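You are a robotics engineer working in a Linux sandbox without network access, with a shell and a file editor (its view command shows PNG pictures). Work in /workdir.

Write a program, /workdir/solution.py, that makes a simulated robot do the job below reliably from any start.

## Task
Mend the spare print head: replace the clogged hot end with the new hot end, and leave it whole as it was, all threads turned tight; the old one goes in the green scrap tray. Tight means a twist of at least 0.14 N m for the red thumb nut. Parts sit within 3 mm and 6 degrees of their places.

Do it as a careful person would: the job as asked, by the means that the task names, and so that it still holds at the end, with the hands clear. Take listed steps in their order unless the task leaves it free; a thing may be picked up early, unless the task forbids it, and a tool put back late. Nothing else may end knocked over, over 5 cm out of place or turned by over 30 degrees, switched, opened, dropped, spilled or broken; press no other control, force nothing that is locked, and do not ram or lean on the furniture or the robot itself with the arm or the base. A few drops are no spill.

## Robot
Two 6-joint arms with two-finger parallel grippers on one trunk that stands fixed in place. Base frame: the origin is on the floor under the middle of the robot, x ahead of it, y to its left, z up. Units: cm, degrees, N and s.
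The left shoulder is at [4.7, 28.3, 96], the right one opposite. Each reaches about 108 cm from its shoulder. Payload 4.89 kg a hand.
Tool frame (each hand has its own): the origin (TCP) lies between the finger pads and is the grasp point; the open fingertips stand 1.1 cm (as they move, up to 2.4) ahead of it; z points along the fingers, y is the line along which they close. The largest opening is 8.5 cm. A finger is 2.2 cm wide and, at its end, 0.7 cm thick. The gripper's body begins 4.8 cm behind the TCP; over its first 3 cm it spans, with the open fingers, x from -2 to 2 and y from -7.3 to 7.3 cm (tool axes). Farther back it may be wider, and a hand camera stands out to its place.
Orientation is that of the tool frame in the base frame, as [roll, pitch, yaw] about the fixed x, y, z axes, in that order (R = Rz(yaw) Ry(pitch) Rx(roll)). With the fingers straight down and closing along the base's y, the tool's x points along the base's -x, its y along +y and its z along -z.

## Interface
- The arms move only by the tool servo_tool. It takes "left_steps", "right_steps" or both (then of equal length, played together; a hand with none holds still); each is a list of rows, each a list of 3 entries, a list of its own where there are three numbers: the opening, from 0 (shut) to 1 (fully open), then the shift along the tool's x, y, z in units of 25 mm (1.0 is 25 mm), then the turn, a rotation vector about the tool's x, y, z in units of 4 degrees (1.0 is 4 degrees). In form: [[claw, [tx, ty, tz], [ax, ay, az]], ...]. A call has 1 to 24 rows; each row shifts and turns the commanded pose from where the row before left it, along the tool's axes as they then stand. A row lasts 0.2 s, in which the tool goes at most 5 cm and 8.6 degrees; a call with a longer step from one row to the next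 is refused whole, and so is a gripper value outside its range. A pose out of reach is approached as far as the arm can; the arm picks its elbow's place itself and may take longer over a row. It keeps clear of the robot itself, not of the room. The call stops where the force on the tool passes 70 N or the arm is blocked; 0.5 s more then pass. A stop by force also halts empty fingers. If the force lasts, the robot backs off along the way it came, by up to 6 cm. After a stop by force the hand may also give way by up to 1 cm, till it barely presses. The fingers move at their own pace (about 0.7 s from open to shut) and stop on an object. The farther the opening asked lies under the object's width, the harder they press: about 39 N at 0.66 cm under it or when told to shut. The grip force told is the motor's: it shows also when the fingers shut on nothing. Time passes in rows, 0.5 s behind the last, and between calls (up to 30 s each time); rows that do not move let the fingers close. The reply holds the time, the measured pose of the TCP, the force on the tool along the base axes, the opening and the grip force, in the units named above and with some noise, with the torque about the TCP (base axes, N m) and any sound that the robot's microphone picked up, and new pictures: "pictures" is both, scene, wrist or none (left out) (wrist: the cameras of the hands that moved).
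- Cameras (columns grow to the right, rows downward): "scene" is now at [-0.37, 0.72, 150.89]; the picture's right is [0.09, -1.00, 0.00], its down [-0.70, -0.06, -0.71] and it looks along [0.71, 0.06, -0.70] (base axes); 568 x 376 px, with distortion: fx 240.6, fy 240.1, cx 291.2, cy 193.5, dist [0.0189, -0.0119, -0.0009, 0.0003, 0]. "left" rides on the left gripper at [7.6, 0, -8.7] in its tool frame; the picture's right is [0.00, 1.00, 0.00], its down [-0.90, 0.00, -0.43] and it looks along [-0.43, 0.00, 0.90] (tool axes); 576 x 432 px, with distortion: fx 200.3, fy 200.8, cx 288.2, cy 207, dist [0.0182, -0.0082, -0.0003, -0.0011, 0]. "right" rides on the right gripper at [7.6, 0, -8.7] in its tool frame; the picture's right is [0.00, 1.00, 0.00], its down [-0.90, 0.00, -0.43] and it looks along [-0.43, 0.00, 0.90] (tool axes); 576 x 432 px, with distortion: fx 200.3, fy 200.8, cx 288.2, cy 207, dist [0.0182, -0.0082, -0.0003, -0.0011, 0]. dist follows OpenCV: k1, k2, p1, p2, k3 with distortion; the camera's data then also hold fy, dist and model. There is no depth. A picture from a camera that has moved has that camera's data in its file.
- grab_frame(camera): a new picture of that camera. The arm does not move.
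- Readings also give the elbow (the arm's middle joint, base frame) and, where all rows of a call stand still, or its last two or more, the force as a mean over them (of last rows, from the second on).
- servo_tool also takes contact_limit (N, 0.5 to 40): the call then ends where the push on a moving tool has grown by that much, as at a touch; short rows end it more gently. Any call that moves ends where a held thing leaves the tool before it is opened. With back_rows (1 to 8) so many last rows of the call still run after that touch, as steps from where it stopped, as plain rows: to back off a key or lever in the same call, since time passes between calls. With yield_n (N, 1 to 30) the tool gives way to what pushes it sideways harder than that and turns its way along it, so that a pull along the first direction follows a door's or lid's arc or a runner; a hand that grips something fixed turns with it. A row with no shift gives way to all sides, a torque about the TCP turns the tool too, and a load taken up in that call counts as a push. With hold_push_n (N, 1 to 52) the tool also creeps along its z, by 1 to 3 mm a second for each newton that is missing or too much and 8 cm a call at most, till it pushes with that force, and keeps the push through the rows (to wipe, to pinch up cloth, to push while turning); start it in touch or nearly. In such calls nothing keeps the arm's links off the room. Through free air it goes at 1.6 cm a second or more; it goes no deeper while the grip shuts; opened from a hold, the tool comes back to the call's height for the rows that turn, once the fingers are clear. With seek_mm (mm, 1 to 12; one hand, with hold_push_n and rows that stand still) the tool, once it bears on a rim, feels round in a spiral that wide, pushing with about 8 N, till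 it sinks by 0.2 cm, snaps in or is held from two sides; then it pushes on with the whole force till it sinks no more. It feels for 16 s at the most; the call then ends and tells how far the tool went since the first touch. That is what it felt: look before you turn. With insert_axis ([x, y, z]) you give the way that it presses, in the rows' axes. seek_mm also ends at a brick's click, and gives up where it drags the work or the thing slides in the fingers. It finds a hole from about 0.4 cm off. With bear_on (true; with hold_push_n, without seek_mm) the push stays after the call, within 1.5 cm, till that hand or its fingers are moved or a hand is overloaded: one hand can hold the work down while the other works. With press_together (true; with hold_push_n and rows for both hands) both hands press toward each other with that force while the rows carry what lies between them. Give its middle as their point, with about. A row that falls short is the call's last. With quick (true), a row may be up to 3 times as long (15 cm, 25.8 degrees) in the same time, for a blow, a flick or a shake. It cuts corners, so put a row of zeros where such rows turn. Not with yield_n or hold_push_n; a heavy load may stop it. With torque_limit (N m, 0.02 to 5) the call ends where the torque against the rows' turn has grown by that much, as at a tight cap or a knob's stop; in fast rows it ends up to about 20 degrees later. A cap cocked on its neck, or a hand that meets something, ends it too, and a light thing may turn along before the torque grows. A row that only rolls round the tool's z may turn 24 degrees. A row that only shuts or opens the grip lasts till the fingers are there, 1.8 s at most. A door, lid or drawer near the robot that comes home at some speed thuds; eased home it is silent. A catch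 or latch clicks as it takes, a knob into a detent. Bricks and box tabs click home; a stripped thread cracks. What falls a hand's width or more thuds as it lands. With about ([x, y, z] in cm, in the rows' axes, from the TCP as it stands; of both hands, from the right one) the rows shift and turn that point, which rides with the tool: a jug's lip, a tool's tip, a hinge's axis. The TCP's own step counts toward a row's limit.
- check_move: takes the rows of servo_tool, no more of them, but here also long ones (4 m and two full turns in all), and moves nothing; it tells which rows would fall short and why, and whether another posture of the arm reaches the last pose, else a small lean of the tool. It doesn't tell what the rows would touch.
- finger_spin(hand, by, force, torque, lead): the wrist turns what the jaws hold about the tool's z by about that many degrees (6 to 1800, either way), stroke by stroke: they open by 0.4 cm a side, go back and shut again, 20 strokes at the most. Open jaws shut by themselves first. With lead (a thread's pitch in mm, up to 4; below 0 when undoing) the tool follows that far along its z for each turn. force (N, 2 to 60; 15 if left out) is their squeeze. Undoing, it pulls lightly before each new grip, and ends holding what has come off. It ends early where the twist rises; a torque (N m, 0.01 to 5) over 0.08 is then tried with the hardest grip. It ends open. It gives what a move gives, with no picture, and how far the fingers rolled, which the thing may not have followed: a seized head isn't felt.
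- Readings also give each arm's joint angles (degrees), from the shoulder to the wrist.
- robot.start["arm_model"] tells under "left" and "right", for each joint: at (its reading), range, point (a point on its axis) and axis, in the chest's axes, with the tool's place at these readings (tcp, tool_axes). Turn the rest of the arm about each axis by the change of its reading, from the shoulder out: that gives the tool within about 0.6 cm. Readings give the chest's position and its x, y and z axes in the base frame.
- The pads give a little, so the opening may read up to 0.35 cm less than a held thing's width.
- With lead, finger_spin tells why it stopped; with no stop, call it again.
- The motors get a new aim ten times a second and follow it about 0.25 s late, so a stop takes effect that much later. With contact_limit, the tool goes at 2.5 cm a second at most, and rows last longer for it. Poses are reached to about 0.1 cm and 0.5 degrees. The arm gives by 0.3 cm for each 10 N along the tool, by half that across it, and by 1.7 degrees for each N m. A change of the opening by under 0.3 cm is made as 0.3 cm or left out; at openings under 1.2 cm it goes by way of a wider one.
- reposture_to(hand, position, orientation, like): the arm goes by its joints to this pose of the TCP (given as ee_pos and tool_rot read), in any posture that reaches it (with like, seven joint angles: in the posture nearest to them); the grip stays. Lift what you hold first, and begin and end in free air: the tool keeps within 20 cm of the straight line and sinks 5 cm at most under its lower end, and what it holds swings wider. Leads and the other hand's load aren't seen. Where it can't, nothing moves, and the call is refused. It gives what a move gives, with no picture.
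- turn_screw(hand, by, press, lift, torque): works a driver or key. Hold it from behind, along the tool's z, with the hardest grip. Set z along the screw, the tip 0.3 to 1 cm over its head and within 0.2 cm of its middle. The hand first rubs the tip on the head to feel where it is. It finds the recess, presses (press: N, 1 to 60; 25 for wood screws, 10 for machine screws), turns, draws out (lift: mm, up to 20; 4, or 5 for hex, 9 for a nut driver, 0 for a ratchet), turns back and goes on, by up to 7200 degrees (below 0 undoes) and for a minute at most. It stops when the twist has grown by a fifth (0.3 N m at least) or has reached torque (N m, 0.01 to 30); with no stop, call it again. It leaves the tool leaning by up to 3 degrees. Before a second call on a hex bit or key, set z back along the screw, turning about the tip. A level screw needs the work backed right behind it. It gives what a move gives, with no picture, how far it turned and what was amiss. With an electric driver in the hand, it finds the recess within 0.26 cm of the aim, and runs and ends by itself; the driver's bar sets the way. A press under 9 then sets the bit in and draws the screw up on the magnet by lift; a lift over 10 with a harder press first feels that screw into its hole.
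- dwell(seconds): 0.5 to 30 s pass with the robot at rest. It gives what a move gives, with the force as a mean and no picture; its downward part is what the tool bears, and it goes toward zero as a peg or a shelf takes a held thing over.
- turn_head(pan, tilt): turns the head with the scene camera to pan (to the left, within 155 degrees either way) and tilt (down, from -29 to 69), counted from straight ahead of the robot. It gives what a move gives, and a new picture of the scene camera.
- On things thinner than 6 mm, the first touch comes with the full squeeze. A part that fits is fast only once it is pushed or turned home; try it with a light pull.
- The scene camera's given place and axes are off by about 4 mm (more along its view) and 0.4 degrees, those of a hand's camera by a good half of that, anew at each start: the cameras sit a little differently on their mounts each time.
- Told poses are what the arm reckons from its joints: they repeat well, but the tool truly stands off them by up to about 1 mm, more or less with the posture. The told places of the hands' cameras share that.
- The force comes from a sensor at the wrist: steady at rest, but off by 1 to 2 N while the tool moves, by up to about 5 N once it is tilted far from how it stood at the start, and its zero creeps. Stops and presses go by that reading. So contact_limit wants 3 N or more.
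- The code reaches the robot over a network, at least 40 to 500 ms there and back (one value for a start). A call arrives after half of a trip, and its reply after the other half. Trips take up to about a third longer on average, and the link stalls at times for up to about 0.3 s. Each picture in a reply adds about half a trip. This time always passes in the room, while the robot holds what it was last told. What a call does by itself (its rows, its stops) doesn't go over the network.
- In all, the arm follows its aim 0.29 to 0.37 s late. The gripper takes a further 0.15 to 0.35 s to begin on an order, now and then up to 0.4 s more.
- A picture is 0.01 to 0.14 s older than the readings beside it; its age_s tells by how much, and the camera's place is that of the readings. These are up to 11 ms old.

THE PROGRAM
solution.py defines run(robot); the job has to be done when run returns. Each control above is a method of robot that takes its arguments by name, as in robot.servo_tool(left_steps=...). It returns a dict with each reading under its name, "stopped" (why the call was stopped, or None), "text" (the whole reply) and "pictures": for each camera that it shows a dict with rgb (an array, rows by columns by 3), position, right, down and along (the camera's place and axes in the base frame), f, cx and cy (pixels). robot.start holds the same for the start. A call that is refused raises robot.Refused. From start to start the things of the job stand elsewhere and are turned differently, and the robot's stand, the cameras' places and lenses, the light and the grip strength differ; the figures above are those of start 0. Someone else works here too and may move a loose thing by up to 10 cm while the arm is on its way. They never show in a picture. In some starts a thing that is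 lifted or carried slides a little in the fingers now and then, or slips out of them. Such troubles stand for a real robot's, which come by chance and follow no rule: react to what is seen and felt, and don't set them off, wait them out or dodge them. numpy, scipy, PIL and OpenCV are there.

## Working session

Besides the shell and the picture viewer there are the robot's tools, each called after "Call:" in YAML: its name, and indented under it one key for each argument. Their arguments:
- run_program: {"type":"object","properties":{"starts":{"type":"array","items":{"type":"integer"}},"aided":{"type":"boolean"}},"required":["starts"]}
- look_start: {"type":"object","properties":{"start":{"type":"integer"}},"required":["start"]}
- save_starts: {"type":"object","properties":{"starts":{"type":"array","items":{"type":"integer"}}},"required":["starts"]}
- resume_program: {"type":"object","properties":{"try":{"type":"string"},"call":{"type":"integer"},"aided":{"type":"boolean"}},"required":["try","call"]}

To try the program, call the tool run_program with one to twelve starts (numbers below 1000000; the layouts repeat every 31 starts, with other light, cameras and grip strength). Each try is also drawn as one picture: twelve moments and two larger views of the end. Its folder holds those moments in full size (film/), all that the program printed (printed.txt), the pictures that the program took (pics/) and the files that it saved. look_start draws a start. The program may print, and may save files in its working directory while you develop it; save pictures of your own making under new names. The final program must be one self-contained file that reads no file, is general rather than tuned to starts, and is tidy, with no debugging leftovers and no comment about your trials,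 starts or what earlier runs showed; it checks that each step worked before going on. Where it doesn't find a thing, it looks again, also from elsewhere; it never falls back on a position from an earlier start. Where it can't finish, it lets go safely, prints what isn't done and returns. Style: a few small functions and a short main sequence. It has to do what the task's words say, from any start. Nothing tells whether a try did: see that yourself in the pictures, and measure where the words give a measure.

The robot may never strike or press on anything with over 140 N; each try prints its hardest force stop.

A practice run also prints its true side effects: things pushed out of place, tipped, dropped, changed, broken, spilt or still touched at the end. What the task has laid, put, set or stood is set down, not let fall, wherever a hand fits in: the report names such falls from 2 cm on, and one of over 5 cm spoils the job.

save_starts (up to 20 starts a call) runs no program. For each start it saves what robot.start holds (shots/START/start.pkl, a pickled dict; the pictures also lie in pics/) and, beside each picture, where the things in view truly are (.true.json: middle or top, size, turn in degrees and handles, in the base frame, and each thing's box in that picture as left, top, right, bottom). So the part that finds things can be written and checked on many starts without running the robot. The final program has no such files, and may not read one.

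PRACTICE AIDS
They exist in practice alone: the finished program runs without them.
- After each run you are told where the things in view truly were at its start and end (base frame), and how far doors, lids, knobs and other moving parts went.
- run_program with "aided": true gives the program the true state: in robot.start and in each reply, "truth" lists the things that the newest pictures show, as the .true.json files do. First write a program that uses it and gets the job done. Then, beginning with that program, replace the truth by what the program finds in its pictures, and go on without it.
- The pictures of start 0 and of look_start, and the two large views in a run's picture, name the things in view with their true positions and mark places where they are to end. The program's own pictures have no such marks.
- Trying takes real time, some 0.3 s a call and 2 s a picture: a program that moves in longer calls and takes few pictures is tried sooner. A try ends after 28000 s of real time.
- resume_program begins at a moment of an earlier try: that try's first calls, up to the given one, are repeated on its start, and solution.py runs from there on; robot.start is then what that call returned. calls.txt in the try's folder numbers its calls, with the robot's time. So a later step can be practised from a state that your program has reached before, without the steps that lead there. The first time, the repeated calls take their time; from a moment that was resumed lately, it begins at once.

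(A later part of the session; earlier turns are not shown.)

```bash
cd /workdir && ls && wc -l src/* && cat dev/ev.sh && dev/ev.sh 038_start30 | head -80
```

```text
__pycache__
build.sh
dev
pics
runs
shots
solution.py
src
start0
summ.py
   52 src/a_head.py
  169 src/b_arm.py
  314 src/c_view.py
  108 src/d_parts.py
  423 src/e_job.py
  300 src/f_steps.py
 1366 total
#!/bin/bash
# ev.sh RUN [from to] : events only
awk -v a=${2:-0} -v b=${3:-99999} '/^#/{n=substr($1,2)+0; if ($0 ~ /stopped/ && n>=a && n<=b) print; next} n>=a&&n<=b{print n": "$0}' /workdir/runs/$1/log.txt | grep -v "^[0-9]*: \(drift\|cand\|inspect\|place fan${X}\)" | sed "s/np.float64//g; s/array//g; s/  */ /g; s/{'contact_limit': /cl/; s/stopped in row.*/STOP/; s/TRUTH \(.*\) ((.*-> /T \1 /" | cut -c1-${W:-150}
: TRUTH given True [{'name': 'spare print head', 'centre': [84.3, 10.6, 83.0], 'size': [13.7, 10.4,
: TRUTH spare print head ((84.3, 10.6, 83.0), -43.0, 0)
: TRUTH new hot end ((84.9, -3.3, 81.1), 158.0, 0)
: TRUTH green scrap tray ((68.6, 18.4, 81.1), -45.0, 0)
: TRUTH nuts [((83.1, 6.9, 85.7), -43.0, 0), ((88.0, 12.1, 85.7), -43.0, 0)]
: STEP set_up ()
#14 t26.1 l n21 cl3.5} [87.98, 12.17, 89.21] [179.9, 0.0, 137.1] j6 -31.7 w 0.0 F [-0.3, -0.1, 1.5] Mz 0.03 STOP
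14: height thumb nut -0.61
23: calibrate 12 [ 0.01 -0.33 0.44 -0.36 -0.11 -0.05 0.14 -0.09 0.02] [0.14 0.22 0.41]
23: STEP fetch new hot end
33: fit new hot end [0.86 0.76] [84.66 -3.13 81.38] up [-0.07 0.13 0.99] [12.61 17.98 12.62 71.77]
41: hold 81.285 0 [85.7 -3.55 80.73] 157.499 0.0 2.4
44: T new hot end ((85.0, -3.2, 81.1), 158.0, 0)
45: T new hot end ((85.0, -3.2, 82.1), 158.0, 0)
46: T new hot end ((85.0, -3.2, 88.3), 158.0, 0)
46: place new hot end 14.829 [ 77.01 25.36 79.99 136.75] (0, 0)
47: T new hot end ((76.3, 25.9, 88.2), 137.0, 4)
48: T new hot end ((76.4, 25.9, 82.0), 137.0, 4)
#49 t85.6 l n18 cl3.5} [77.09, 25.28, 83.33] [179.9, -2.8, 136.8] j6 -39.9 w 2.39 F [0.3, -0.3, 1.4] Mz 0.05 STOP
49: T new hot end ((76.4, 25.9, 81.2), 137.0, 4)
49: lower True 0.366
50: T new hot end ((76.4, 25.9, 81.1), 137.0, 0)
59: fit new hot end [0.89 0.77] [76.22 26.26 81.35] up [ 0.01 0.01 -1. ] [21.52 27.3 21.39 37.9 ]
59: STEP take_off thumb nut
69: place thumb nut 40.872 [72.51 7.41 79.99 46.78] (90, 0)
75: TRUTH nuts [((83.1, 6.8, 85.7), -43.0, 0), ((88.0, 12.1, 85.7), 29.0, 0)]
76: T clogged hot end ((85.9, 9.1, 83.0), -43.0, 0)
76: TRUTH nuts [((83.0, 6.8, 85.7), -43.0, 0), ((88.0, 12.1, 85.7), 29.0, 0)]
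79: T clogged hot end ((86.0, 9.1, 83.0), -43.0, 0)
79: TRUTH nuts [((83.1, 6.9, 85.7), -43.0, 0), ((88.0, 12.1, 85.7), 29.0, 0)]
80: T spare print head ((84.4, 10.6, 83.0), -43.0, 0)
80: T fan shroud ((85.6, 9.5, 83.6), -43.0, 0)
80: TRUTH nuts [((83.1, 6.8, 85.7), -43.0, 0), ((88.0, 12.2, 85.8), -7.0, 0)]
83: TRUTH nuts [((83.1, 6.8, 85.7), -43.0, 0), ((88.0, 12.1, 85.8), -7.0, 0)]
84: T clogged hot end ((86.1, 9.1, 83.0), -43.0, 0)
84: TRUTH nuts [((83.2, 6.8, 85.7), -43.0, 0), ((88.1, 12.1, 85.9), -43.0, 0)]
85: T spare print head ((84.5, 10.6, 83.0), -43.0, 0)
85: T fan shroud ((85.7, 9.5, 83.6), -43.0, 0)
85: T clogged hot end ((86.2, 9.1, 83.0), -43.0, 0)
85: TRUTH nuts [((83.3, 6.8, 85.7), -43.0, 0), ((88.2, 12.1, 85.9), -43.0, 0)]
88: T spare print head ((84.5, 10.5, 83.0), -43.0, 0)
88: T fan shroud ((85.7, 9.4, 83.6), -43.0, 0)
88: T clogged hot end ((86.2, 9.0, 83.0), -43.0, 0)
88: TRUTH nuts [((83.3, 6.8, 85.7), -43.0, 0), ((88.2, 12.1, 85.9), -78.0, 0)]
89: TRUTH nuts [((83.3, 6.8, 85.7), -43.0, 0), ((88.2, 12.1, 85.9), -79.0, 0)]
91: T fan shroud ((85.8, 9.4, 83.6), -43.0, 0)
91: T clogged hot end ((86.2, 9.0, 83.0), -42.0, 0)
91: TRUTH nuts [((83.3, 6.8, 85.7), -43.0, 0), ((88.2, 12.1, 85.9), -78.0, 0)]
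92: T spare print head ((84.5, 10.6, 83.0), -42.0, 0)
92: T fan shroud ((85.7, 9.5, 83.6), -42.0, 0)
92: T clogged hot end ((86.2, 9.1, 83.0), -42.0, 0)
92: TRUTH nuts [((83.3, 6.8, 85.7), -42.0, 0), ((88.1, 12.2, 86.0), -114.0, 0)]
95: TRUTH nuts [((83.4, 6.8, 85.7), -42.0, 0), ((88.1, 12.2, 86.0), -114.0, 0)]
96: TRUTH nuts [((83.4, 6.8, 85.7), -42.0, 0), ((88.1, 12.2, 86.1), -150.0, 0)]
99: T spare print head ((84.5, 10.5, 83.0), -42.0, 0)
99: T fan shroud ((85.7, 9.4, 83.6), -42.0, 0)
99: T clogged hot end ((86.2, 9.0, 83.0), -42.0, 0)
99: TRUTH nuts [((83.3, 6.8, 85.7), -42.0, 0), ((88.2, 12.1, 86.1), -150.0, 0)]
100: T spare print head ((84.5, 10.6, 83.0), -42.0, 0)
100: T fan shroud ((85.8, 9.5, 83.6), -42.0, 0)
100: T clogged hot end ((86.2, 9.1, 83.0), -42.0, 0)
100: TRUTH nuts [((83.4, 6.8, 85.7), -42.0, 0), ((88.2, 12.1, 86.2), 174.0, 0)]
101: T spare print head ((84.6, 10.5, 83.0), -42.0, 0)
101: T fan shroud ((85.8, 9.4, 83.6), -42.0, 0)
101: T clogged hot end ((86.3, 9.0, 83.0), -42.0, 0)
101: TRUTH nuts [((83.4, 6.8, 85.7), -42.0, 0), ((88.2, 12.1, 86.1), 174.0, 0)]
104: T spare print head ((84.5, 10.5, 83.0), -42.0, 0)
104: T fan shroud ((85.7, 9.4, 83.6), -42.0, 0)
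104: T clogged hot end ((86.2, 9.0, 83.0), -42.0, 0)
104: TRUTH nuts [((83.3, 6.7, 85.7), -42.0, 0), ((88.2, 12.1, 86.3), 147.0, 0)]
105: TRUTH nuts [((83.3, 6.7, 85.7), -42.0, 0), ((88.2, 12.1, 86.2), 150.0, 0)]
107: TRUTH nuts [((83.3, 6.7, 85.7), -42.0, 0), ((88.1, 12.1, 86.2), 150.0, 0)]
108: TRUTH nuts [((83.3, 6.7, 85.7), -42.0, 0), ((88.1, 12.1, 86.2), -170.0, 0)]
115: T fan shroud ((85.8, 9.4, 83.6), -42.0, 0)
115: TRUTH nuts [((83.3, 6.7, 85.7), -42.0, 0), ((88.2, 12.1, 86.2), -168.0, 1)]
116: T spare print head ((84.6, 10.5, 83.0), -42.0, 0)
116: TRUTH nuts [((83.4, 6.7, 85.7), -42.0, 0), ((88.2, 12.0, 86.5), -168.0, 2)]
117: TRUTH nuts [((83.4, 6.7, 85.7), -42.0, 0), ((88.2, 12.1, 87.6), -168.0, 2)]
118: TRUTH nuts [((83.4, 6.7, 85.7), -42.0, 0), ((72.5, 7.3, 87.6), -79.0, 2)]
119: TRUTH nuts [((83.4, 6.7, 85.7), -42.0, 0), ((72.6, 7.3, 81.3), -79.0, 2)]
```

```bash
cd /workdir && cat src/a_head.py src/b_arm.py
```

```text
"""Swap the hot end of the spare print head.

Lengths are in cm and angles in degrees. A part's pose is [x, y, z, yaw] in the base frame,
z being the level that it stands on.
"""
from dataclasses import dataclass, replace
from itertools import product

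import cv2
import numpy as np
from scipy.optimize import least_squares
from scipy.spatial.transform import Rotation


class Trouble(Exception):
    """A step did not work out."""


# ---------------------------------------------------------------- geometry

def wrap(angle, period=360.0):
    return (angle + period / 2) % period - period / 2


def heading(vector):
    return np.degrees(np.arctan2(vector[1], vector[0]))


def unit(yaw):
    return np.array([np.cos(np.radians(yaw)), np.sin(np.radians(yaw)), 0.0])


def turned(rotvec):
    return Rotation.from_rotvec(rotvec, degrees=True).as_matrix()


def placed(pose, points):
    """Points of a part, in the base frame."""
    return np.asarray(points, float) @ turned([0, 0, pose[3]]).T + pose[:3]


def at_height(point, z):
    return np.array([point[0], point[1], z])


def at_level(pose, z):
    return np.array([pose[0], pose[1], z, pose[3]])


def gap(a, b):
    return float(np.hypot(a[0] - b[0], a[1] - b[1]))


# ---------------------------------------------------------------- arm
# The hand's yaw points to its camera. It tilts in two ways: a lean points the fingers away from
# the shoulder, a pitch points them toward the camera's side, which keeps the pads upright.

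OPEN = 8.5
FINGERTIP = 2.42        # how far the tips stand ahead of the TCP on a narrow grip
WRIST_LIMIT = 168.0
REACH_RESERVE, LEAST_RESERVE = 1.2, 0.5
MAX_LEAN = 40
GIVE = np.array([0.03, 0.03, 0.055])    # how far the hand yields to each newton
UP = np.array([0.0, 0.0, 1.0])


class Arm:
    """One arm, moved to absolute poses."""

    def __init__(self, robot, side):
        self.robot, self.side = robot, side
        self.sign = 1 if side == 'left' else -1
        self.base = np.array([6.0, 42.0 * self.sign, 96.0])
        self.mount = np.zeros(6)
        self.load = None
        self.read(robot.start)
        camera = View(robot.start['pictures'][side])
        self.tcp_from_camera = (self.pos - camera.told_place) @ camera.told_axes
        self.opening = min(self.width, OPEN)
        self.aim, self.aim_rot, self.lean, self.pitch = self.pos, self.rot, 0.0, 0.0

    def read(self, reply):
        self.reply = reply
        self.pos = np.array(reply[self.side + '_ee_pos'], float)
        self.rot = Rotation.from_euler('xyz', reply[self.side + '_tool_rot'], degrees=True).as_matrix()
        self.width = reply[self.side + '_width']

    @property
    def yaw(self):
        return heading(self.aim_rot[:, 0] + np.cross(UP, self.aim_rot[:, 1]))

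    @property
    def load_pose(self):
        return np.r_[self.pos + self.rot @ self.load.held.origin, self.yaw - self.load.turn]

    def load_depth(self, rot):
        """How far the load reaches below the TCP with the hand turned like this."""
        return -(self.load.held.points(self.load.part.corners) @ rot[2]).min()

    def azimuth(self, points):
        """Direction of the arm's plane with the wrist over these points."""
        x, y, _ = np.moveaxis(points[..., :3] - self.base, -1, 0)
        return np.degrees(np.arctan2(y, x) + self.sign * np.arcsin(13.4 / np.maximum(np.hypot(x, y), 20)))

    def wrist(self, points, yaw):
        """Angle of the last joint; it grows as the tool turns clockwise."""
        return wrap(self.azimuth(points) + 180 - yaw)

    def yaw_at(self, point, wrist):
        return self.azimuth(point) + 180 - wrist

    def allowed(self, point, yaw):
        return self.yaw_at(point, np.clip(self.wrist(point, yaw), -WRIST_LIMIT, WRIST_LIMIT))

    def handier(self, point, yaw):
        return min((yaw, yaw + 180), key=lambda choice: abs(self.wrist(point, choice)))

    def rotation(self, point, yaw, lean=0.0, pitch=0.0):
        slant = pitch * unit(yaw) + (lean * unit(self.azimuth(point)) if lean else 0)
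        return turned(np.cross(slant, UP)) @ turned([0, 0, yaw]) @ np.diag([1.0, -1.0, -1.0])

    def reserve(self, points, fingers=-UP):
        """How much farther the arm could stretch with the TCP at these points."""
        wrist = points - 24.2 * fingers
        plane = np.radians(self.azimuth(wrist))
        x, y, z = np.moveaxis(wrist - self.base, -1, 0)
        lean = np.arctan2(np.cos(plane) * fingers[0] + np.sin(plane) * fingers[1], -fingers[2])
        return 81.7 - np.hypot(np.cos(plane) * x + np.sin(plane) * y - 10 * np.cos(lean), z - 10 * np.sin(lean))

    def aim_at(self, point, height, yaw=0.0, pitch=0.0, reserve=REACH_RESERVE):
        """The TCP and the least lean with which the fingers point at a point from this much higher."""
        for lean in range(MAX_LEAN + 1):
            fingers = self.rotation(point, yaw, lean, pitch)[:, 2]
            tcp = point[:3] + height * fingers / fingers[2]
            if self.reserve(tcp, fingers) >= reserve:
                break
        return tcp, lean

    def row(self, shift=(0, 0, 0), turn=(0, 0, 0)):
        return [self.opening / OPEN, [float(v) / 2.5 for v in shift], [float(v) / 4 for v in turn]]

    def play(self, rows, **options):
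        """Run rows and keep track of the commanded pose. True if the robot stopped early."""
        for first in range(0, len(rows), 24):
            batch = rows[first:first + 24]
            try:
                self.read(self.robot.servo_tool(**{self.side + '_steps': batch}, **options))
            except self.robot.Refused as refusal:
                raise Trouble('a move was refused: %s' % refusal)
            for _, shift, turn in batch:
                self.aim = self.aim + self.aim_rot @ shift * 2.5
                self.aim_rot = self.aim_rot @ turned(np.multiply(turn, 4))
            self.robot.note('aim', self.aim - self.pos)  #DBG
            if self.reply['stopped'] or np.linalg.norm(self.aim - self.pos) > 0.6:
                self.aim, self.aim_rot = self.pos, self.rot
            self.check_load()
            if self.reply['stopped']:
                return True
        return False

    def check_load(self):
        item = self.load
        if item and (self.width < 0.8 or 'left the tool' in str(self.reply['stopped'])):
            item.place, self.load = self.load_pose, None
            raise Trouble('the %s slipped out of the fingers' % item.part.name)

    def rows_to(self, point, yaw, step):
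        """Rows that go straight to the point; the wrist rolls first unless that would tip a load."""
        roll = self.wrist(point, yaw) - self.wrist(self.aim, self.yaw)
        tips_load = self.load and self.aim_rot[2, 2] > -0.999 and abs(roll) < 160
        rolls = int(np.ceil(abs(roll) / 23.5)) if abs(roll) > 8 and not tips_load else 0
        rows = [self.row(turn=(0, 0, roll / rolls)) for _ in range(rolls)]
        rot = self.aim_rot @ turned([0, 0, roll if rolls else 0])
        turn = Rotation.from_matrix(rot.T @ self.rotation(point, yaw, self.lean, self.pitch)).as_rotvec(degrees=True)
        shift = point - self.aim
        count = max(int(np.ceil(np.linalg.norm(shift) / step)), int(np.ceil(np.linalg.norm(turn) / 8)), 1)
        for _ in range(count):
            rows.append(self.row(rot.T @ shift / count, turn / count))
            rot = rot @ turned(turn / count)
        return rows

    def move(self, rows, **options):
        """Run rows, and take what the tool then stands off its aim into account for the next move."""
        stopped = self.play(rows, **options)
        lag = Rotation.from_matrix(self.aim_rot.T @ self.rot).as_rotvec(degrees=True)
        self.aim = self.pos if np.linalg.norm(self.aim - self.pos) > 0.15 else (self.aim + self.pos) / 2
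        self.aim_rot = self.aim_rot @ turned(lag / 2)
        return stopped

    def go(self, point, yaw=None, lean=0.0, pitch=0.0, step=3.5):
        """Move through free air; without a yaw the hand keeps its orientation."""
        if yaw is not None:
            self.lean, self.pitch = lean, pitch
        if self.move(self.rows_to(point, self.yaw if yaw is None else yaw, step)):
            raise Trouble('the %s arm was stopped: %s' % (self.side, self.reply['stopped']))

    def feel(self, point, step=0.12, limit=3.5):
        """Move gently. True if something was touched on the way."""
        return self.move(self.rows_to(point, self.yaw, step), contact_limit=limit)

    def press(self, rows, force, **options):
        """Run rows while pushing down, then ease off. Tells why the robot stopped early, if it did."""
        if self.pitch:
            options['insert_axis'] = (-self.aim_rot[2]).tolist()
        self.play(rows, hold_push_n=force, **options)
        reason = self.reply['stopped']
        self.aim, self.aim_rot = self.pos - GIVE * self.reply[self.side + '_force'], self.rot
        self.go(self.pos)
        return reason

    def fingers(self, opening):
        self.opening = opening
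        self.play([self.row()])
        return self.width

    def view(self):
        """Take a picture. Its camera also tells where the hand has come to rest."""
        view = View(self.robot.grab_frame(camera=self.side)['pictures'][self.side], self.mount, self.width)
        log('drift', view.told_place + view.told_axes @ self.tcp_from_camera - self.pos, 'aim', self.aim - self.pos)  #DBG
        self.pos = view.told_place + view.told_axes @ self.tcp_from_camera
        return view
```

```bash
cd /workdir && cat src/e_job.py
```

```text
# ---------------------------------------------------------------- looking

BENCH_LEVEL = 80.0      # nominal; the true level is felt on the head
TRAVEL = 10.6           # heights over the bench: of the empty hand on its way,
CARRY = 7.3             # of a carried part's foot,
CLOSE, WIDE = 11.5, 26.0    # and of the hand for close and wide pictures


class Work:
    """The arms and what is known about the bench."""

    def __init__(self, robot):
        self.robot = robot
        self.arms = [Arm(robot, 'right'), Arm(robot, 'left')]
        self.main = self.arm = self.arms[0]     # the one that works on the head, and the one in use
        self.head = None
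        self.tray = None
        self.nuts = [Item(NUT, (0, 3.6, 5.2)), Item(NUT, (0, -3.6, 5.2))]
        self.shroud = Item(SHROUD, (0, 0, 1.6))
        self.old_end, self.new_end = Item(OLD_END, (0, 0, 1.9)), Item(NEW_END, (0, 0, 1.9))
        self.items = self.nuts + [self.shroud, self.old_end, self.new_end]

    @property
    def level(self):
        return BENCH_LEVEL if self.head is None else self.head[2]

    def seat(self, item):
        return np.r_[placed(self.head, item.seat), self.head[3]]

    def pose(self, item):
        return self.seat(item) if item.place is None else item.place


def look(work, point, yaw, height, ahead=3.0):
    """Take a picture of a point of the bench from above."""
    arm = work.arm
    yaw = arm.allowed(point, yaw)
    tcp, lean = arm.aim_at(at_height(point, work.level) - unit(yaw) * ahead, height)
    arm.opening = arm.opening if arm.load else OPEN
    arm.go(tcp, yaw, lean)
    return arm.view()


def sweep(arm, point, wrists):
    """The yaws for some wrist angles, or for their opposites if those begin nearer."""
    return arm.yaw_at(point, np.multiply(wrists, 1 if arm.wrist(arm.aim, arm.yaw) > 0 else -1))


def wide_views(work, point):
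    return (look(work, point, yaw, WIDE) for yaw in sweep(work.arm, point, [140, 60, -60, -140]))


def guesses(work, part, last):
    """Where to look for a part: where it was last, then wherever wide pictures of the bench suggest."""
    if last is not None:
        yield last
    tried, near = [], at_level(work.head if last is None else last, work.level)
    for offset in ([0, 0, 0], [-12, 14, 0], [0, -20, 0]):
        for view in wide_views(work, work.head[:3] + offset):
            for guess in candidates(view, part, near, 40, part.radius / 18, 0.95):
                in_reach = min(arm.aim_at(guess, CLOSE)[1] for arm in work.arms) < MAX_LEAN
                if in_reach and all(gap(guess, other) > 3 for other in tried):
                    tried.append(guess)
                    yield guess


def inspect(work, part, guess):
    """Follow a guess up with close pictures till the head or the tray lies right under the camera."""
    for retry in range(3):
        yaw = guess[3] if part.period == 360 else work.arm.handier(guess, guess[3])
        view = look(work, guess, yaw, CLOSE, 7.0 if part is TRAY else 3.0)
        found = candidates(view, part, at_level(guess, work.level), 12, part.radius / 40)
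        if not found:
            return None
        pose = part.refine(view, found[0], 0.9) if part.refine else found[0]
        log('inspect', part.name, pose, getattr(best_match, 'scores', ''))  #DBG
        if pose is not None and (retry or (gap(pose, guess) < 3 and abs(pose[3] - guess[3]) < 20)):
            return pose
        guess = found[0]
    return None


def find(work, part, last):
    """The pose of the head or the tray."""
    for guess in guesses(work, part, last):
        pose = inspect(work, part, guess)
        if pose is not None:
            return pose
    raise Trouble('the %s was not found' % part.name)


def find_head(work):
    work.head = find(work, HEAD, work.head)


def without_likes(work, item, view):
    """Blank out what has a part's colour and is known to be something else."""
    if item.part is SHROUD:
        view.hide(placed(work.head, CRADLE))
    for other in work.items:
        if other is not item and other.part is item.part:
            view.hide(placed(work.pose(other), prism(1.4, (-0.6, 2.4))))
    return view


def survey(work, item, guess):
    """Follow a guess up with a picture from above and three from the sides."""
    part, yaws = item.part, sweep(work.arm, guess, [125, 0, -125])
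    views = [without_likes(work, item, look(work, guess, yaws[0], CLOSE, 7.0))]
    for spot in candidates(views[0], part, at_level(guess, work.level), 9, part.radius / 30)[:1]:
        views += [without_likes(work, item, look(work, spot, yaw, CLOSE, 0.0)) for yaw in yaws]
        return fit_lie(views, part, spot)
    return None


def locate(work, item):
    """How a loose part lies."""
    for guess in guesses(work, item.part, item.place):
        lie = survey(work, item, guess)
        if lie is not None:
            if item.place is not None:      # of the turns that look alike, take the one that it had
                change = item.place[3] - lie.pose[3]
                lie.axes = lie.axes @ turned(UP * (change - wrap(change, item.part.alike)))
            item.place = lie.pose
            return lie
    raise Trouble('the %s was not found' % item.part.name)


# ---------------------------------------------------------------- choosing grips and places
# A grip is (turn, pitch): the hand's yaw less the part's, and the hand's pitch.

MAP_CELL = 0.3
ROLL_FROM, ROLL_TO = -22.0, 56.0    # pitches of the hand that rolls a part onto its next face
FINGER = np.vstack([cuboid(np.linspace(-1.1, 1.1, 6), np.arange(*span, 0.4), [-behind])     # from its pad's tip
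                    for span, behind in (((0.2, 1.1), 0), ((0.2, 1.9), 1.2), ((2.2, 3.1), 3.5), ((3.4, 5.1), 5.0))])


def grips(part):
    """The ways to hold a part for putting it on the head, the most upright first."""
    return [(turn, pitch) for pitch in (0, -6, 6, -12, 12, -18, 18) for turn in part.grip_yaws]


def reach_left(arm, part, feet, yaw, pitch):
    """The arm's reserve when it carries a part over these points of the bench; none if its wrist is too twisted."""
    fingers = arm.rotation(None, yaw, 0, pitch)[:, 2]
    tcp = feet[..., :3] + UP * (CARRY + part.tips) - FINGERTIP * fingers
    return np.where(abs(arm.wrist(tcp - 24.2 * fingers, yaw)) < WRIST_LIMIT, arm.reserve(tcp, fingers), -np.inf)


def serves(work, item, grip, feet, yaw, reserve):
    """Whether a grip takes a part, with this yaw on these points of the bench, to its seat and back."""
    arm, seat, (turn, pitch) = work.main, at_level(work.seat(item), work.level), grip
    wrists = arm.wrist(feet, yaw + turn), arm.wrist(seat, seat[3] + turn)
    return ((reach_left(arm, item.part, seat, seat[3] + turn, pitch) > LEAST_RESERVE + 0.1)
            & (reach_left(arm, item.part, feet, yaw + turn, pitch) > reserve)
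            & ((abs(wrists[0] - wrists[1]) < 150) | (pitch == 0)))


def lowest_tips(work, point, yaw, pitch, width):
    """How low the open fingers can come round a point without meeting the head or what is on it."""
    fingers = np.vstack([(FINGER + Y * width / 2) * [1, side, 1] for side in (1, -1)])
    fingers = fingers @ work.arm.rotation(point, yaw, 0, pitch).T
    local = (fingers + at_height(point - work.head[:3], -fingers[:, 2].min())) @ turned([0, 0, work.head[3]])
    solids = HEAD_SOLIDS + [corners + item.seat for item in work.items if item.place is None
                            for _, corners in item.part.solids]
    heights = [0.0]
    for corners in solids:
        over = ((local > corners.min(0) - 0.25) & (local < corners.max(0) + 0.25))[:, :2].all(1)
        heights += list(corners[:, 2].max() - local[over, 2])
    return work.level + max(heights) + 0.25


def serving_grip(work, item):
    """A grip that takes a part from where it stands to its seat, if there is one."""
    part = item.part
    for turn, pitch in grips(part):
        for spin in part.spins:
            pose = item.place + [0, 0, 0, spin]
            if (serves(work, item, (turn, pitch), pose, pose[3], REACH_RESERVE)
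                    and lowest_tips(work, pose[:3], pose[3] + turn, pitch, part.width) < pose[2] + part.tips):
                item.place = pose
                return turn, pitch
    return None


def best_hold(work, item, lie):
    """The fingertips' point, yaw, pitch and width for picking a part up as it lies; a pitch is for rolling it."""
    arm, part, top = work.arm, item.part, lie.axes[:, 2]
    holds = [(hold, 0.0) for hold in part.holds] + [(hold, ROLL_FROM) for hold in part.rolling_holds if top[2] < 0.7]
    options = []
    for index, ((point, axis, width), pitch) in enumerate(holds):
        middle, line = lie.points(point), lie.axes @ axis
        for side, twist, shift in product((90, -90), (0, -15, 15), (0, -0.5, 0.5)):
            yaw = arm.allowed(middle, heading(line) + side + twist)
            if pitch and not part.two_sided and top @ unit(yaw) < -0.3:
                continue
            tips = middle + shift * unit(yaw) - 0.6 * UP
            raised = max(lowest_tips(work, tips, yaw, pitch, width + 0.8) - tips[2], 0)
            merit = (middle[2] - 6 * line[2] ** 2 + (2 - 6 * raised if pitch else -2 * raised)
                     - 0.3 * np.hypot(*point[:2]) - 3 * abs(line @ unit(yaw)) - 2 * abs(shift)
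                     - abs(arm.wrist(middle, yaw)) / 900 - 2.5 * item.failed.count(index))
            options.append((merit, index, tips + UP * raised, yaw, pitch, width))
    log('hold', *max(options, key=lambda option: option[0]))  #DBG
    _, index, *hold = max(options, key=lambda option: option[0])
    item.failed += (index,)
    return hold


def free_bench(work, item):
    """A field round the head, and which of its points are bare bench that the big shroud will not need."""
    field = grid(30, MAP_CELL) + work.head[:3]
    seen, bare = np.sum([bare_bench(view, work.head, field) for view in wide_views(work, work.head)], 0)
    _, labels, stats, _ = cv2.connectedComponentsWithStats(np.uint8(2 * bare <= seen))
    stain = stats[labels, cv2.CC_STAT_AREA] * MAP_CELL ** 2 < 5
    free = ((labels == 0) | stain) & ~covered(box(-9.0, 5.7, 6.0), work.head, field)
    if item is not work.shroud and work.shroud.place is None:
        free &= ~covered(SHROUD.room, best_place(work, work.shroud, field, free)[0], field)
    return field, free


def best_place(work, item, field, free):
    """The pose near the head that leaves a part the most room, and a grip that serves there."""
    arm, part, options = work.arm, item.part, []
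    room = cv2.distanceTransform(np.pad(np.uint8(free), 1), cv2.DIST_L2, 5)[1:-1, 1:-1] * MAP_CELL
    for yaw in work.main.yaw_at(work.head, np.arange(-130, 131, 20)) - part.grip_yaws[0]:
        margin = cv2.erode(room, np.uint8(covered(part.room, [0, 0, 0, yaw], grid(6, MAP_CELL))))
        feet, margin = field[margin > 0.25], margin[margin > 0.25]
        merit = (40 * np.minimum(margin, 0.9) + 8 * np.minimum(margin, 1.8) + 2 * np.minimum(margin, 4)
                 - np.linalg.norm(feet - work.head[:3], axis=-1))
        lack = REACH_RESERVE - reach_left(arm, part, feet, yaw + item.turn, item.pitch) if arm.load is item else 0
        for grip in grips(part):
            usable = serves(work, item, grip, feet, yaw, REACH_RESERVE + 0.5) & (lack < 5)
            if usable.any():
                score = np.where(usable, merit - abs(grip[1]) - 6 * np.maximum(lack, 0), -np.inf)
                options.append((score.max(), np.r_[feet[score.argmax()], yaw], grip))
    if not options:
        raise Trouble('there is no free place for the ' + part.name)
    log('place', part.name, *max(options, key=lambda option: option[0]))  #DBG
    return max(options, key=lambda option: option[0])[1:]


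def rolling_place(work, field, free):
    """A pose on bare bench at which the hand can pitch far over to its arm's own side."""
    arm = work.arm
    yaw = arm.azimuth(work.head) - 72 * arm.sign

    def area(obstacles, shape):
        kernel = np.float32(covered(shape, [0, 0, 0, yaw], grid(30, MAP_CELL)))
        return cv2.filter2D(np.float32(obstacles), -1, kernel * MAP_CELL ** 2)

    tall = covered(box(-8.5, 5.2, 5.2), work.head, field) | covered(SHROUD.room, work.pose(work.shroud), field)
    reserve = np.minimum(arm.reserve(field + UP * TRAVEL, arm.rotation(None, yaw, 0, ROLL_TO)[:, 2]) - 3,
                         work.main.reserve(field + UP * TRAVEL))
    cost = (6 * area(~free, box(-4, 4, 5.5)) + 0.3 * area(~free, box(-12, -4, 6)) + area(tall, box(-28, -2, 9))
            + np.linalg.norm(field - work.head[:3], axis=-1) - 5 * np.minimum(reserve, 0))
    log('rolling place', field.reshape(-1, 3)[cost.argmin()], yaw, cost.min())  #DBG
    return np.r_[field.reshape(-1, 3)[cost.argmin()], yaw]


# ---------------------------------------------------------------- handling

def rise(work):
    """Lift the hand, or its load, clear of the studs."""
    arm = work.arm
    height = work.level + (CARRY + arm.load_depth(arm.rot) if arm.load else TRAVEL) - arm.pos[2]
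    if height > 0.3:
        arm.go(arm.aim + UP * height, step=2.0)


def use_arm(work, arm):
    """Take the other arm out of the way."""
    other = work.arms[arm is work.arms[0]]
    rest = np.array([42.0, 36.0 * other.sign, 114.0])
    if gap(other.aim, rest) > 1:
        other.go(other.aim + (UP - 0.4 * unit(other.azimuth(other.aim))) * max(work.level + 20 - other.aim[2], 0))
        other.go(rest, other.yaw_at(rest, 0))
    work.arm = arm


def finger_lift(width):
    """How far the fingertips draw back as they open this wide."""
    return 1.33 * ((width - 1.1) / 7.4) ** 2


def hand_for(arm, tips, yaw, pitch=0.0):
    """The TCP and the least lean that put the fingertips at a point."""
    _, lean = arm.aim_at(tips, FINGERTIP, yaw, pitch, LEAST_RESERVE)
    rot = arm.rotation(tips, yaw, lean, pitch)
    return tips + UP * 1.1 * np.abs(rot[2, :2]).sum() - FINGERTIP * rot[:, 2], lean


def come_down(work, tips, yaw, opening, pitch=0.0):
    """Lower the open fingertips to a point."""
    arm, above = work.arm, at_height(tips, work.level + TRAVEL - FINGERTIP)
    tcp, lean = hand_for(arm, above, yaw, pitch)
    arm.opening = opening + lean / 30
    arm.go(tcp, yaw, lean, pitch)
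    if abs(arm.width - arm.opening) > 0.3:
        arm.fingers(arm.opening)
    if arm.feel(tcp + tips - above, step=0.35) and arm.pos[2] > (tcp + tips - above)[2] + 0.3:
        raise Trouble('the fingers met something on their way down')


def shut_on(arm, name, width, tolerance=0.16):
    if abs(arm.fingers(0) - width) > tolerance:
        raise Trouble('the fingers did not shut on the ' + name)


def take(work, item, lie, tips, turn, pitch):
    """Note how a part lies in the fingers that have just shut on it."""
    arm = work.arm
    pitch += arm.lean * unit(arm.azimuth(tips)) @ unit(arm.yaw)
    square = arm.rotation(None, arm.yaw, 0, pitch)
    item.held = Lie((tips - arm.pos) @ arm.rot * [1, 0, 1] + (lie.origin - tips) @ square, square.T @ lie.axes)
    item.turn, item.pitch, arm.load = turn, pitch, item


def grasp(work, item, grip, slack=0.0):
    """Grip a part that stands upright, on its seat or on the bench."""
    part, pose, (turn, pitch) = item.part, work.pose(item), grip
    tips = pose[:3] + UP * part.tips
    come_down(work, tips, pose[3] + turn, part.opening + slack, pitch)
    item.place = pose
    shut_on(work.arm, part.name, part.width)
    take(work, item, Lie(pose[:3], turned([0, 0, pose[3]])), tips, turn, pitch)


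def lift_out(work):
    """Lift the load, gently at first, from a place that it is not to go back to."""
    arm, item = work.arm, work.arm.load
    if arm.feel(arm.aim + UP, step=0.12, limit=5.0):
        arm.load = None
        item.place = None if gap(item.place, work.seat(item)) < 0.3 else item.place
        raise Trouble('the %s is still fast' % item.part.name)
    item.place = None
    rise(work)


def pick_up(work, item, lie):
    """Lift a part however it lies, with an arm that reaches it well. True if it is held for rolling it over."""
    leans = {arm: arm.aim_at(lie.pose, TRAVEL)[1] for arm in work.arms}
    use_arm(work, work.main if leans[work.main] < 18 else min(leans, key=leans.get))
    tips, yaw, pitch, width = best_hold(work, item, lie)
    come_down(work, tips - UP * finger_lift(width), yaw, width + 1.4, pitch)
    shut_on(work.arm, item.part.name, width, 0.95)
    turn = yaw - lie.pose[3]
    take(work, item, lie, tips, turn - wrap(turn - item.part.grip_yaws[0], 180), pitch)
    slope = np.degrees(np.arctan2(lie.axes[:, 2] @ unit(yaw), lie.axes[2, 2]))
    item.pitch = np.clip(item.pitch + wrap(slope, 90), -25, 35)
    lift_out(work)
    item.failed = ()
    return bool(pitch)


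def carry(work, pose, roll=0.0):
    """Bring the load over a pose; it is level unless it is to be rolled."""
    arm, item = work.arm, work.arm.load
    yaw, pitch = (pose[3], roll) if roll else (arm.allowed(pose, pose[3] + item.turn), item.pitch)
    _, lean = hand_for(arm, at_height(pose, work.level + CARRY + item.part.tips), yaw, pitch)
    rot = arm.rotation(pose, yaw, lean, pitch)
    tcp = pose[:3] - rot @ item.held.points(UP * item.part.height / 2)
    arm.go(at_height(tcp, work.level + CARRY + arm.load_depth(rot)), yaw, lean, pitch, step=2.5)


def lower(work, level):
    """Lower the load till it touches."""
    arm, item = work.arm, work.arm.load
    end = at_height(arm.aim, level + arm.load_depth(arm.rot))
    touched = arm.feel(end + UP, step=0.45) or arm.feel(end - UP)
    log('lower', touched, arm.pos[2] - end[2])  #DBG
    if not touched or arm.pos[2] > end[2] + 1.6:
        item.place = None
        raise Trouble('the %s found nothing to stand on' % item.part.name)
    item.place, arm.load = arm.load_pose, None


def release(work, opening):
    work.arm.fingers(opening)
    rise(work)


def set_down(work, pose):
    carry(work, pose)
    lower(work, pose[2])
    release(work, work.arm.width + 1.3)


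def roll_over(work, pose):
    """Set the load down on an edge, so far rolled that it comes to rest on its next face."""
    arm = work.arm
    carry(work, pose, ROLL_TO)
    lower(work, pose[2])
    arm.fingers(arm.width + 0.8)
    arm.go(arm.aim - 3.5 * arm.rot[:, 2], step=0.5)
    rise(work)
    arm.go(arm.aim, pose[3])


def let_go(work):
    """Set down whatever is held, where it came from if it can be, and lift the hand clear."""
    arm, item = work.arm, work.arm.load
    if not item and arm.opening == 0 and arm.width > 0.5:
        arm.fingers(arm.width + 0.8)
    rise(work)
    if item:
        set_down(work, best_place(work, item, *free_bench(work, item))[0] if item.place is None else item.place)


def height_error(work, item):
    """Feel with shut fingers how much higher a part's top is than on its seat."""
    arm, seat = work.arm, work.seat(item)
    tcp = seat[:3] + UP * (item.part.height + FINGERTIP)
    arm.opening = 0.0
    arm.go(at_height(tcp, work.level + TRAVEL), arm.handier(tcp, seat[3]))
    arm.fingers(0)
    if not arm.feel(tcp + UP * 0.8, step=0.35):
        arm.feel(tcp - UP * 1.3, step=0.1)
    error = arm.pos[2] - tcp[2]
    log('height', item.part.name, error)  #DBG
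    rise(work)
    return error
```

```bash
cd /workdir && cat src/f_steps.py
```

```text
# ---------------------------------------------------------------- getting ready

THREAD, THREAD_PITCH = 0.6, 0.1     # how far a nut runs down, in all and with each turn


def spot_head(work):
    """A rough pose of the head from the scene camera."""
    picture = work.robot.start['pictures']['scene']
    for pan, tilt in ((0, 45), (-30, 45), (30, 45), (0, 25), (0, 45)):
        found = candidates(View(picture), WHOLE_HEAD, np.array([70, 0, BENCH_LEVEL, 0]), 55, 0.5)
        if found:
            return found[0]
        picture = work.robot.turn_head(pan=pan, tilt=tilt)['pictures']['scene']
    raise Trouble('the print head was not found')


def stud_reserve(arm, head):
    return arm.reserve(placed(head, cuboid((0,), (3.6, -3.6), (TRAVEL,)))).min()


def bring_near(work, spare=0.0):
    """Find the head, and slide it by its motor if the upright hand cannot work on it there."""
    arm, motor = work.arm, MOTOR.mean(0)
    for _ in range(3):
        find_head(work)
        head = work.head
        lack, wrist = REACH_RESERVE - stud_reserve(arm, head), arm.wrist(head, head[3])
        if lack < -spare and 10 * spare - WRIST_LIMIT < wrist < WRIST_LIMIT:
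            return
        goal = head.copy()
        goal[3] += wrist - np.clip(wrist, 10 - WRIST_LIMIT, WRIST_LIMIT - 3)
        goal[:3] -= unit(heading(head[:3] - arm.base)) * max(lack + 1.0, 0)
        log('drag', goal - head)  #DBG
        come_down(work, placed(head, motor), arm.handier(head, head[3]), 6.0)
        shut_on(arm, 'motor', 4.2, 0.25)
        arm.go(arm.aim + placed(goal, motor) - placed(head, motor), arm.yaw + goal[3] - head[3], arm.lean, step=0.3)
        release(work, 6.0)
        work.head = goal
    raise Trouble('the print head is out of reach')


def calibrate(work):
    """Find how the hand's camera really sits, from the head's screws seen from four sides."""
    arm, head, seen = work.arm, work.head, []
    for yaw in sorted(head[3] + np.arange(0, 360, 90), key=lambda yaw: arm.wrist(head, yaw)):
        view = look(work, placed(head, [-1, 0, 0]), yaw, CLOSE, 3.5)
        points = [(screw, find_screw(view, placed(head, screw), 1.1)) for screw in SCREWS]
        seen += [(view, screw, view.pixels(point)) for screw, point in points if point is not None]

    def misfit(values):
        pose, errors = head + np.insert(values[6:], 2, 0), [0.6 * values[:6]]
        for view, screw, pixel in seen:
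            view.mount = values[:6]
            errors.append(view.pixels(placed(pose, screw)) - pixel)
        return np.concatenate(errors)

    fit = least_squares(misfit, np.zeros(9), loss='soft_l1', f_scale=0.3)
    log('calibrate', len(seen), fit.x, np.percentile(np.abs(fit.fun), [50, 80, 100]))  #DBG
    if len(seen) < 7 or np.percentile(np.abs(fit.fun), 80) > 0.6:
        raise Trouble('the pictures of the head do not agree')
    arm.mount, work.head = fit.x[:6], head + np.insert(fit.x[6:], 2, 0)


def set_up(work):
    work.head = spot_head(work)
    for _ in range(2):
        work.main = max(work.arms, key=lambda arm: min(stud_reserve(arm, work.head), 3.0))
        use_arm(work, work.main)
        find_head(work)
    bring_near(work, spare=0.5)
    error = height_error(work, work.nuts[0]) + THREAD
    if error < -0.55:
        raise Trouble('the fingers felt no thumb nut on its stud')
    work.head[2] += error
    calibrate(work)


def fetch(work, item):
    """Find a loose part, and move it till it stands upright where a grip takes it to its seat."""
    bench = None
    for _ in range(8):
        lie = locate(work, item)
        if lie.axes[2, 2] > 0.95 and abs(lie.origin[2] - work.level) < 0.5 and len(item.failed) < 2:
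            item.place = at_level(lie.pose, work.level)
            if serving_grip(work, item):
                return
        bench = bench or free_bench(work, item)
        if pick_up(work, item, lie):
            roll_over(work, rolling_place(work, *bench))
        else:
            set_down(work, best_place(work, item, *bench)[0])
        use_arm(work, work.main)
    raise Trouble('the %s could not be stood up within reach' % item.part.name)


# ---------------------------------------------------------------- threads

STROKE = 324.0          # a whole number of the nut's ten flats
TURNING_TIPS = 0.88     # height of the fingertips over a loose nut's foot at which they pass over the fan
PRESS = 15.0            # N; keeps the loose head from turning along
TIGHT = 0.26            # N m; well over the 0.14 that is asked for


def regrip(work, nut, wrist):
    """Swing the open fingers round to this wrist angle and take the nut anew."""
    arm, tcp = work.arm, work.seat(nut)[:3] + UP * (TURNING_TIPS + FINGERTIP)
    arm.fingers(NUT.opening)
    arm.go(tcp, arm.yaw_at(tcp, wrist))
    shut_on(arm, NUT.name, NUT.width, 0.25)


def reach_round(work, nut, wrist):
    tips = work.seat(nut)[:3] + UP * TURNING_TIPS
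    come_down(work, tips, work.arm.yaw_at(tips, wrist), NUT.opening)


def turns(arm, angle, rate):
    """Rows that turn clockwise, at most rate degrees each, and follow the thread."""
    count = int(abs(angle) / rate - 0.01) + 1
    return [arm.row((0, 0, THREAD_PITCH * angle / count / 360), (0, 0, angle / count))] * count


def unscrew(work, nut, yaw):
    """Undo a nut and leave it loose on its stud, with two flats toward fingers of this yaw."""
    arm = work.arm
    reach_round(work, nut, STROKE / 2)
    shut_on(arm, NUT.name, NUT.width, 0.25)
    arm.press(turns(arm, -72, 6), PRESS)
    for angle in [-STROKE] * 7 + [(arm.wrist(arm.pos, yaw) - STROKE / 2) % 36 - 72]:
        regrip(work, nut, STROKE / 2)
        if arm.play(turns(arm, angle, 23.5), torque_limit=0.1):
            regrip(work, nut, STROKE / 2)
            arm.press(turns(arm, -108, 8), PRESS)
    release(work, NUT.opening)


def tighten(work, nut):
    """Run a nut down, then turn it tight slowly while pressing the head onto the bench."""
    arm = work.arm
    reach_round(work, nut, -STROKE / 2)
    for _ in range(6):
        regrip(work, nut, -STROKE / 2)
        if arm.play(turns(arm, STROKE, 23.5), torque_limit=0.08):
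            break
    for rate, limit in ((9, 0.1), (3.5, TIGHT)):
        for _ in range(16):
            regrip(work, nut, -STROKE / 2)
            if 'torque' in str(arm.press(turns(arm, 16 * rate, rate), PRESS, torque_limit=limit)):
                break
        else:
            raise Trouble('a thumb nut does not get tight')
    release(work, NUT.opening)
    if abs(height_error(work, nut) + THREAD) > 0.15:
        raise Trouble('a thumb nut is not down on the shroud')


# ---------------------------------------------------------------- taking apart and putting together

def take_off(work, item):
    """Take a nut or the shroud off the head and set it down beside it."""
    if item.place is not None:
        fetch(work, item)
        return
    bring_near(work)
    place, grip = best_place(work, item, *free_bench(work, item))
    bring_near(work)
    if item.part is NUT:
        unscrew(work, item, work.head[3] + grip[0])
        find_head(work)
    grasp(work, item, grip)
    lift_out(work)
    set_down(work, place)


def in_tray(work, lie):
    middle = lie.points(HEAT_SINK.mean(0))
    return covered(box(-4.5, 4.5, 3.5), work.tray, middle) and middle[2] < work.level + 2.2


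def scrap(work, item):
    """Take the old hot end out of its cradle and lay it in the tray."""
    work.tray = find(work, TRAY, work.tray)
    if item.place is None:
        bring_near(work)
        grasp(work, item, (work.arm.handier(work.head, work.head[3]) - work.head[3], 0))
        lift_out(work)
    else:
        lie = locate(work, item)
        if in_tray(work, lie):
            return
        pick_up(work, item, lie)
    work.tray = find(work, TRAY, work.tray)
    set_down(work, np.r_[work.tray[:3] + UP * 0.4, work.arm.handier(work.tray, work.tray[3]) - item.turn])
    if not in_tray(work, locate(work, item)):
        raise Trouble('the clogged hot end is not in the tray')


def load_error(arm, view):
    """How far the load seems to sit off where it was taken."""
    part = arm.load.part
    ideal = np.r_[arm.load_pose[:3], arm.yaw - part.grip_yaws[0]]
    pose = part.refine(view, ideal, 0.7)
    log('grip_error', part.name, None if pose is None else (pose - ideal)[:3] @ turned([0, 0, arm.yaw]), best_match.scores[-1:])  #DBG
    if pose is None:
        raise Trouble('the %s is not seen between the fingers' % part.name)
    return (pose - ideal)[:3]


def seat_load(work):
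    """Lower the load onto its seat, feeling round for the way in if it lands on a rim."""
    arm, item = work.arm, work.arm.load
    home, entry = arm.pos + (work.seat(item) - arm.load_pose)[:3], item.part.entry
    if not arm.feel(home + UP * (entry + 0.35), step=0.3):
        log('settled', arm.pos - home)  #DBG
        arm.feel(home - UP * 0.5, step=0.1 if entry < 1 else 0.2, limit=4.0)
    log('seat', item.part.name, arm.pos - home)  #DBG
    if arm.pos[2] > home[2] + entry / 2:
        arm.press([arm.row()] * 24, 8, seek_mm=3)
        log('seek', item.part.name, arm.pos - home)  #DBG
    elif arm.pos[2] > home[2] + 0.12:
        arm.press([arm.row()] * 10, 8)
        log('push', item.part.name, arm.pos - home)  #DBG
    if not -0.45 < arm.pos[2] - home[2] < 0.15 + entry / 5:
        raise Trouble('the %s does not go into its seat' % item.part.name)
    item.place, arm.load = None, None
    release(work, item.part.opening)


def bring_to_seat(work, item):
    """Take a part from the bench and hold it over its seat, knowing just where both are."""
    arm = work.arm
    fetch(work, item)
    bring_near(work)
    grip = serving_grip(work, item)
    if grip is None:
        raise Trouble('no grip takes the %s to the head' % item.part.name)
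    item.failed += ('upright',)
    log('grip', item.part.name, grip)  #DBG
    grasp(work, item, grip, slack=0.6)
    item.held.origin += load_error(arm, arm.view()) @ arm.rot
    rise(work)
    carry(work, work.seat(item))
    view = arm.view()
    if np.linalg.norm(load_error(arm, view)) > 0.12:
        raise Trouble('the %s has slid in the fingers' % item.part.name)
    head = follow_head(view, work.head, 0.9)
    log('follow', None if head is None else head - work.head, best_match.scores)  #DBG
    if head is None:
        raise Trouble('the print head is not where it was')
    work.head = head


def put_on(work, item):
    """Seat a part on the head and feel that it is there; turn a nut tight."""
    if item.place is not None:
        bring_to_seat(work, item)
        seat_load(work)
    bring_near(work)
    low, high = (-THREAD - 0.12, 0.4) if item.part is NUT else (-0.2, 0.15)
    if not low < height_error(work, item) < high:
        item.place = work.seat(item)
        raise Trouble('the %s does not sit right' % item.part.name)
    if item.part is NUT:
        tighten(work, item)


def attempt(work, step, *args, tries=8):
    """Do a step, beginning anew with empty hands when something goes wrong."""
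    for _ in range(tries):
        try:
            log('STEP', step.__name__, args and args[0].part.name)  #DBG
            let_go(work)
            if work.arm is not work.main:
                use_arm(work, work.main)
            step(work, *args)
            return True
        except Trouble as trouble:
            print('%s: %s' % (step.__name__.replace('_', ' '), trouble))
            log('TROUBLE', trouble)  #DBG
    return False


def withdraw(work):
    for arm in work.arms:
        use_arm(work, arm)


def run(robot):
    work = Work(robot)
    first, second = work.nuts
    steps = [(set_up,), (fetch, work.new_end),
             (take_off, first), (take_off, second), (take_off, work.shroud), (scrap, work.old_end),
             (put_on, work.new_end), (put_on, work.shroud), (put_on, first), (put_on, second)]
    while steps and attempt(work, *steps[0]):
        steps.pop(0)
    attempt(work, withdraw)
    for step, *items in steps:
        print('Not done:', step.__name__.replace('_', ' '), *[item.part.name for item in items])
```

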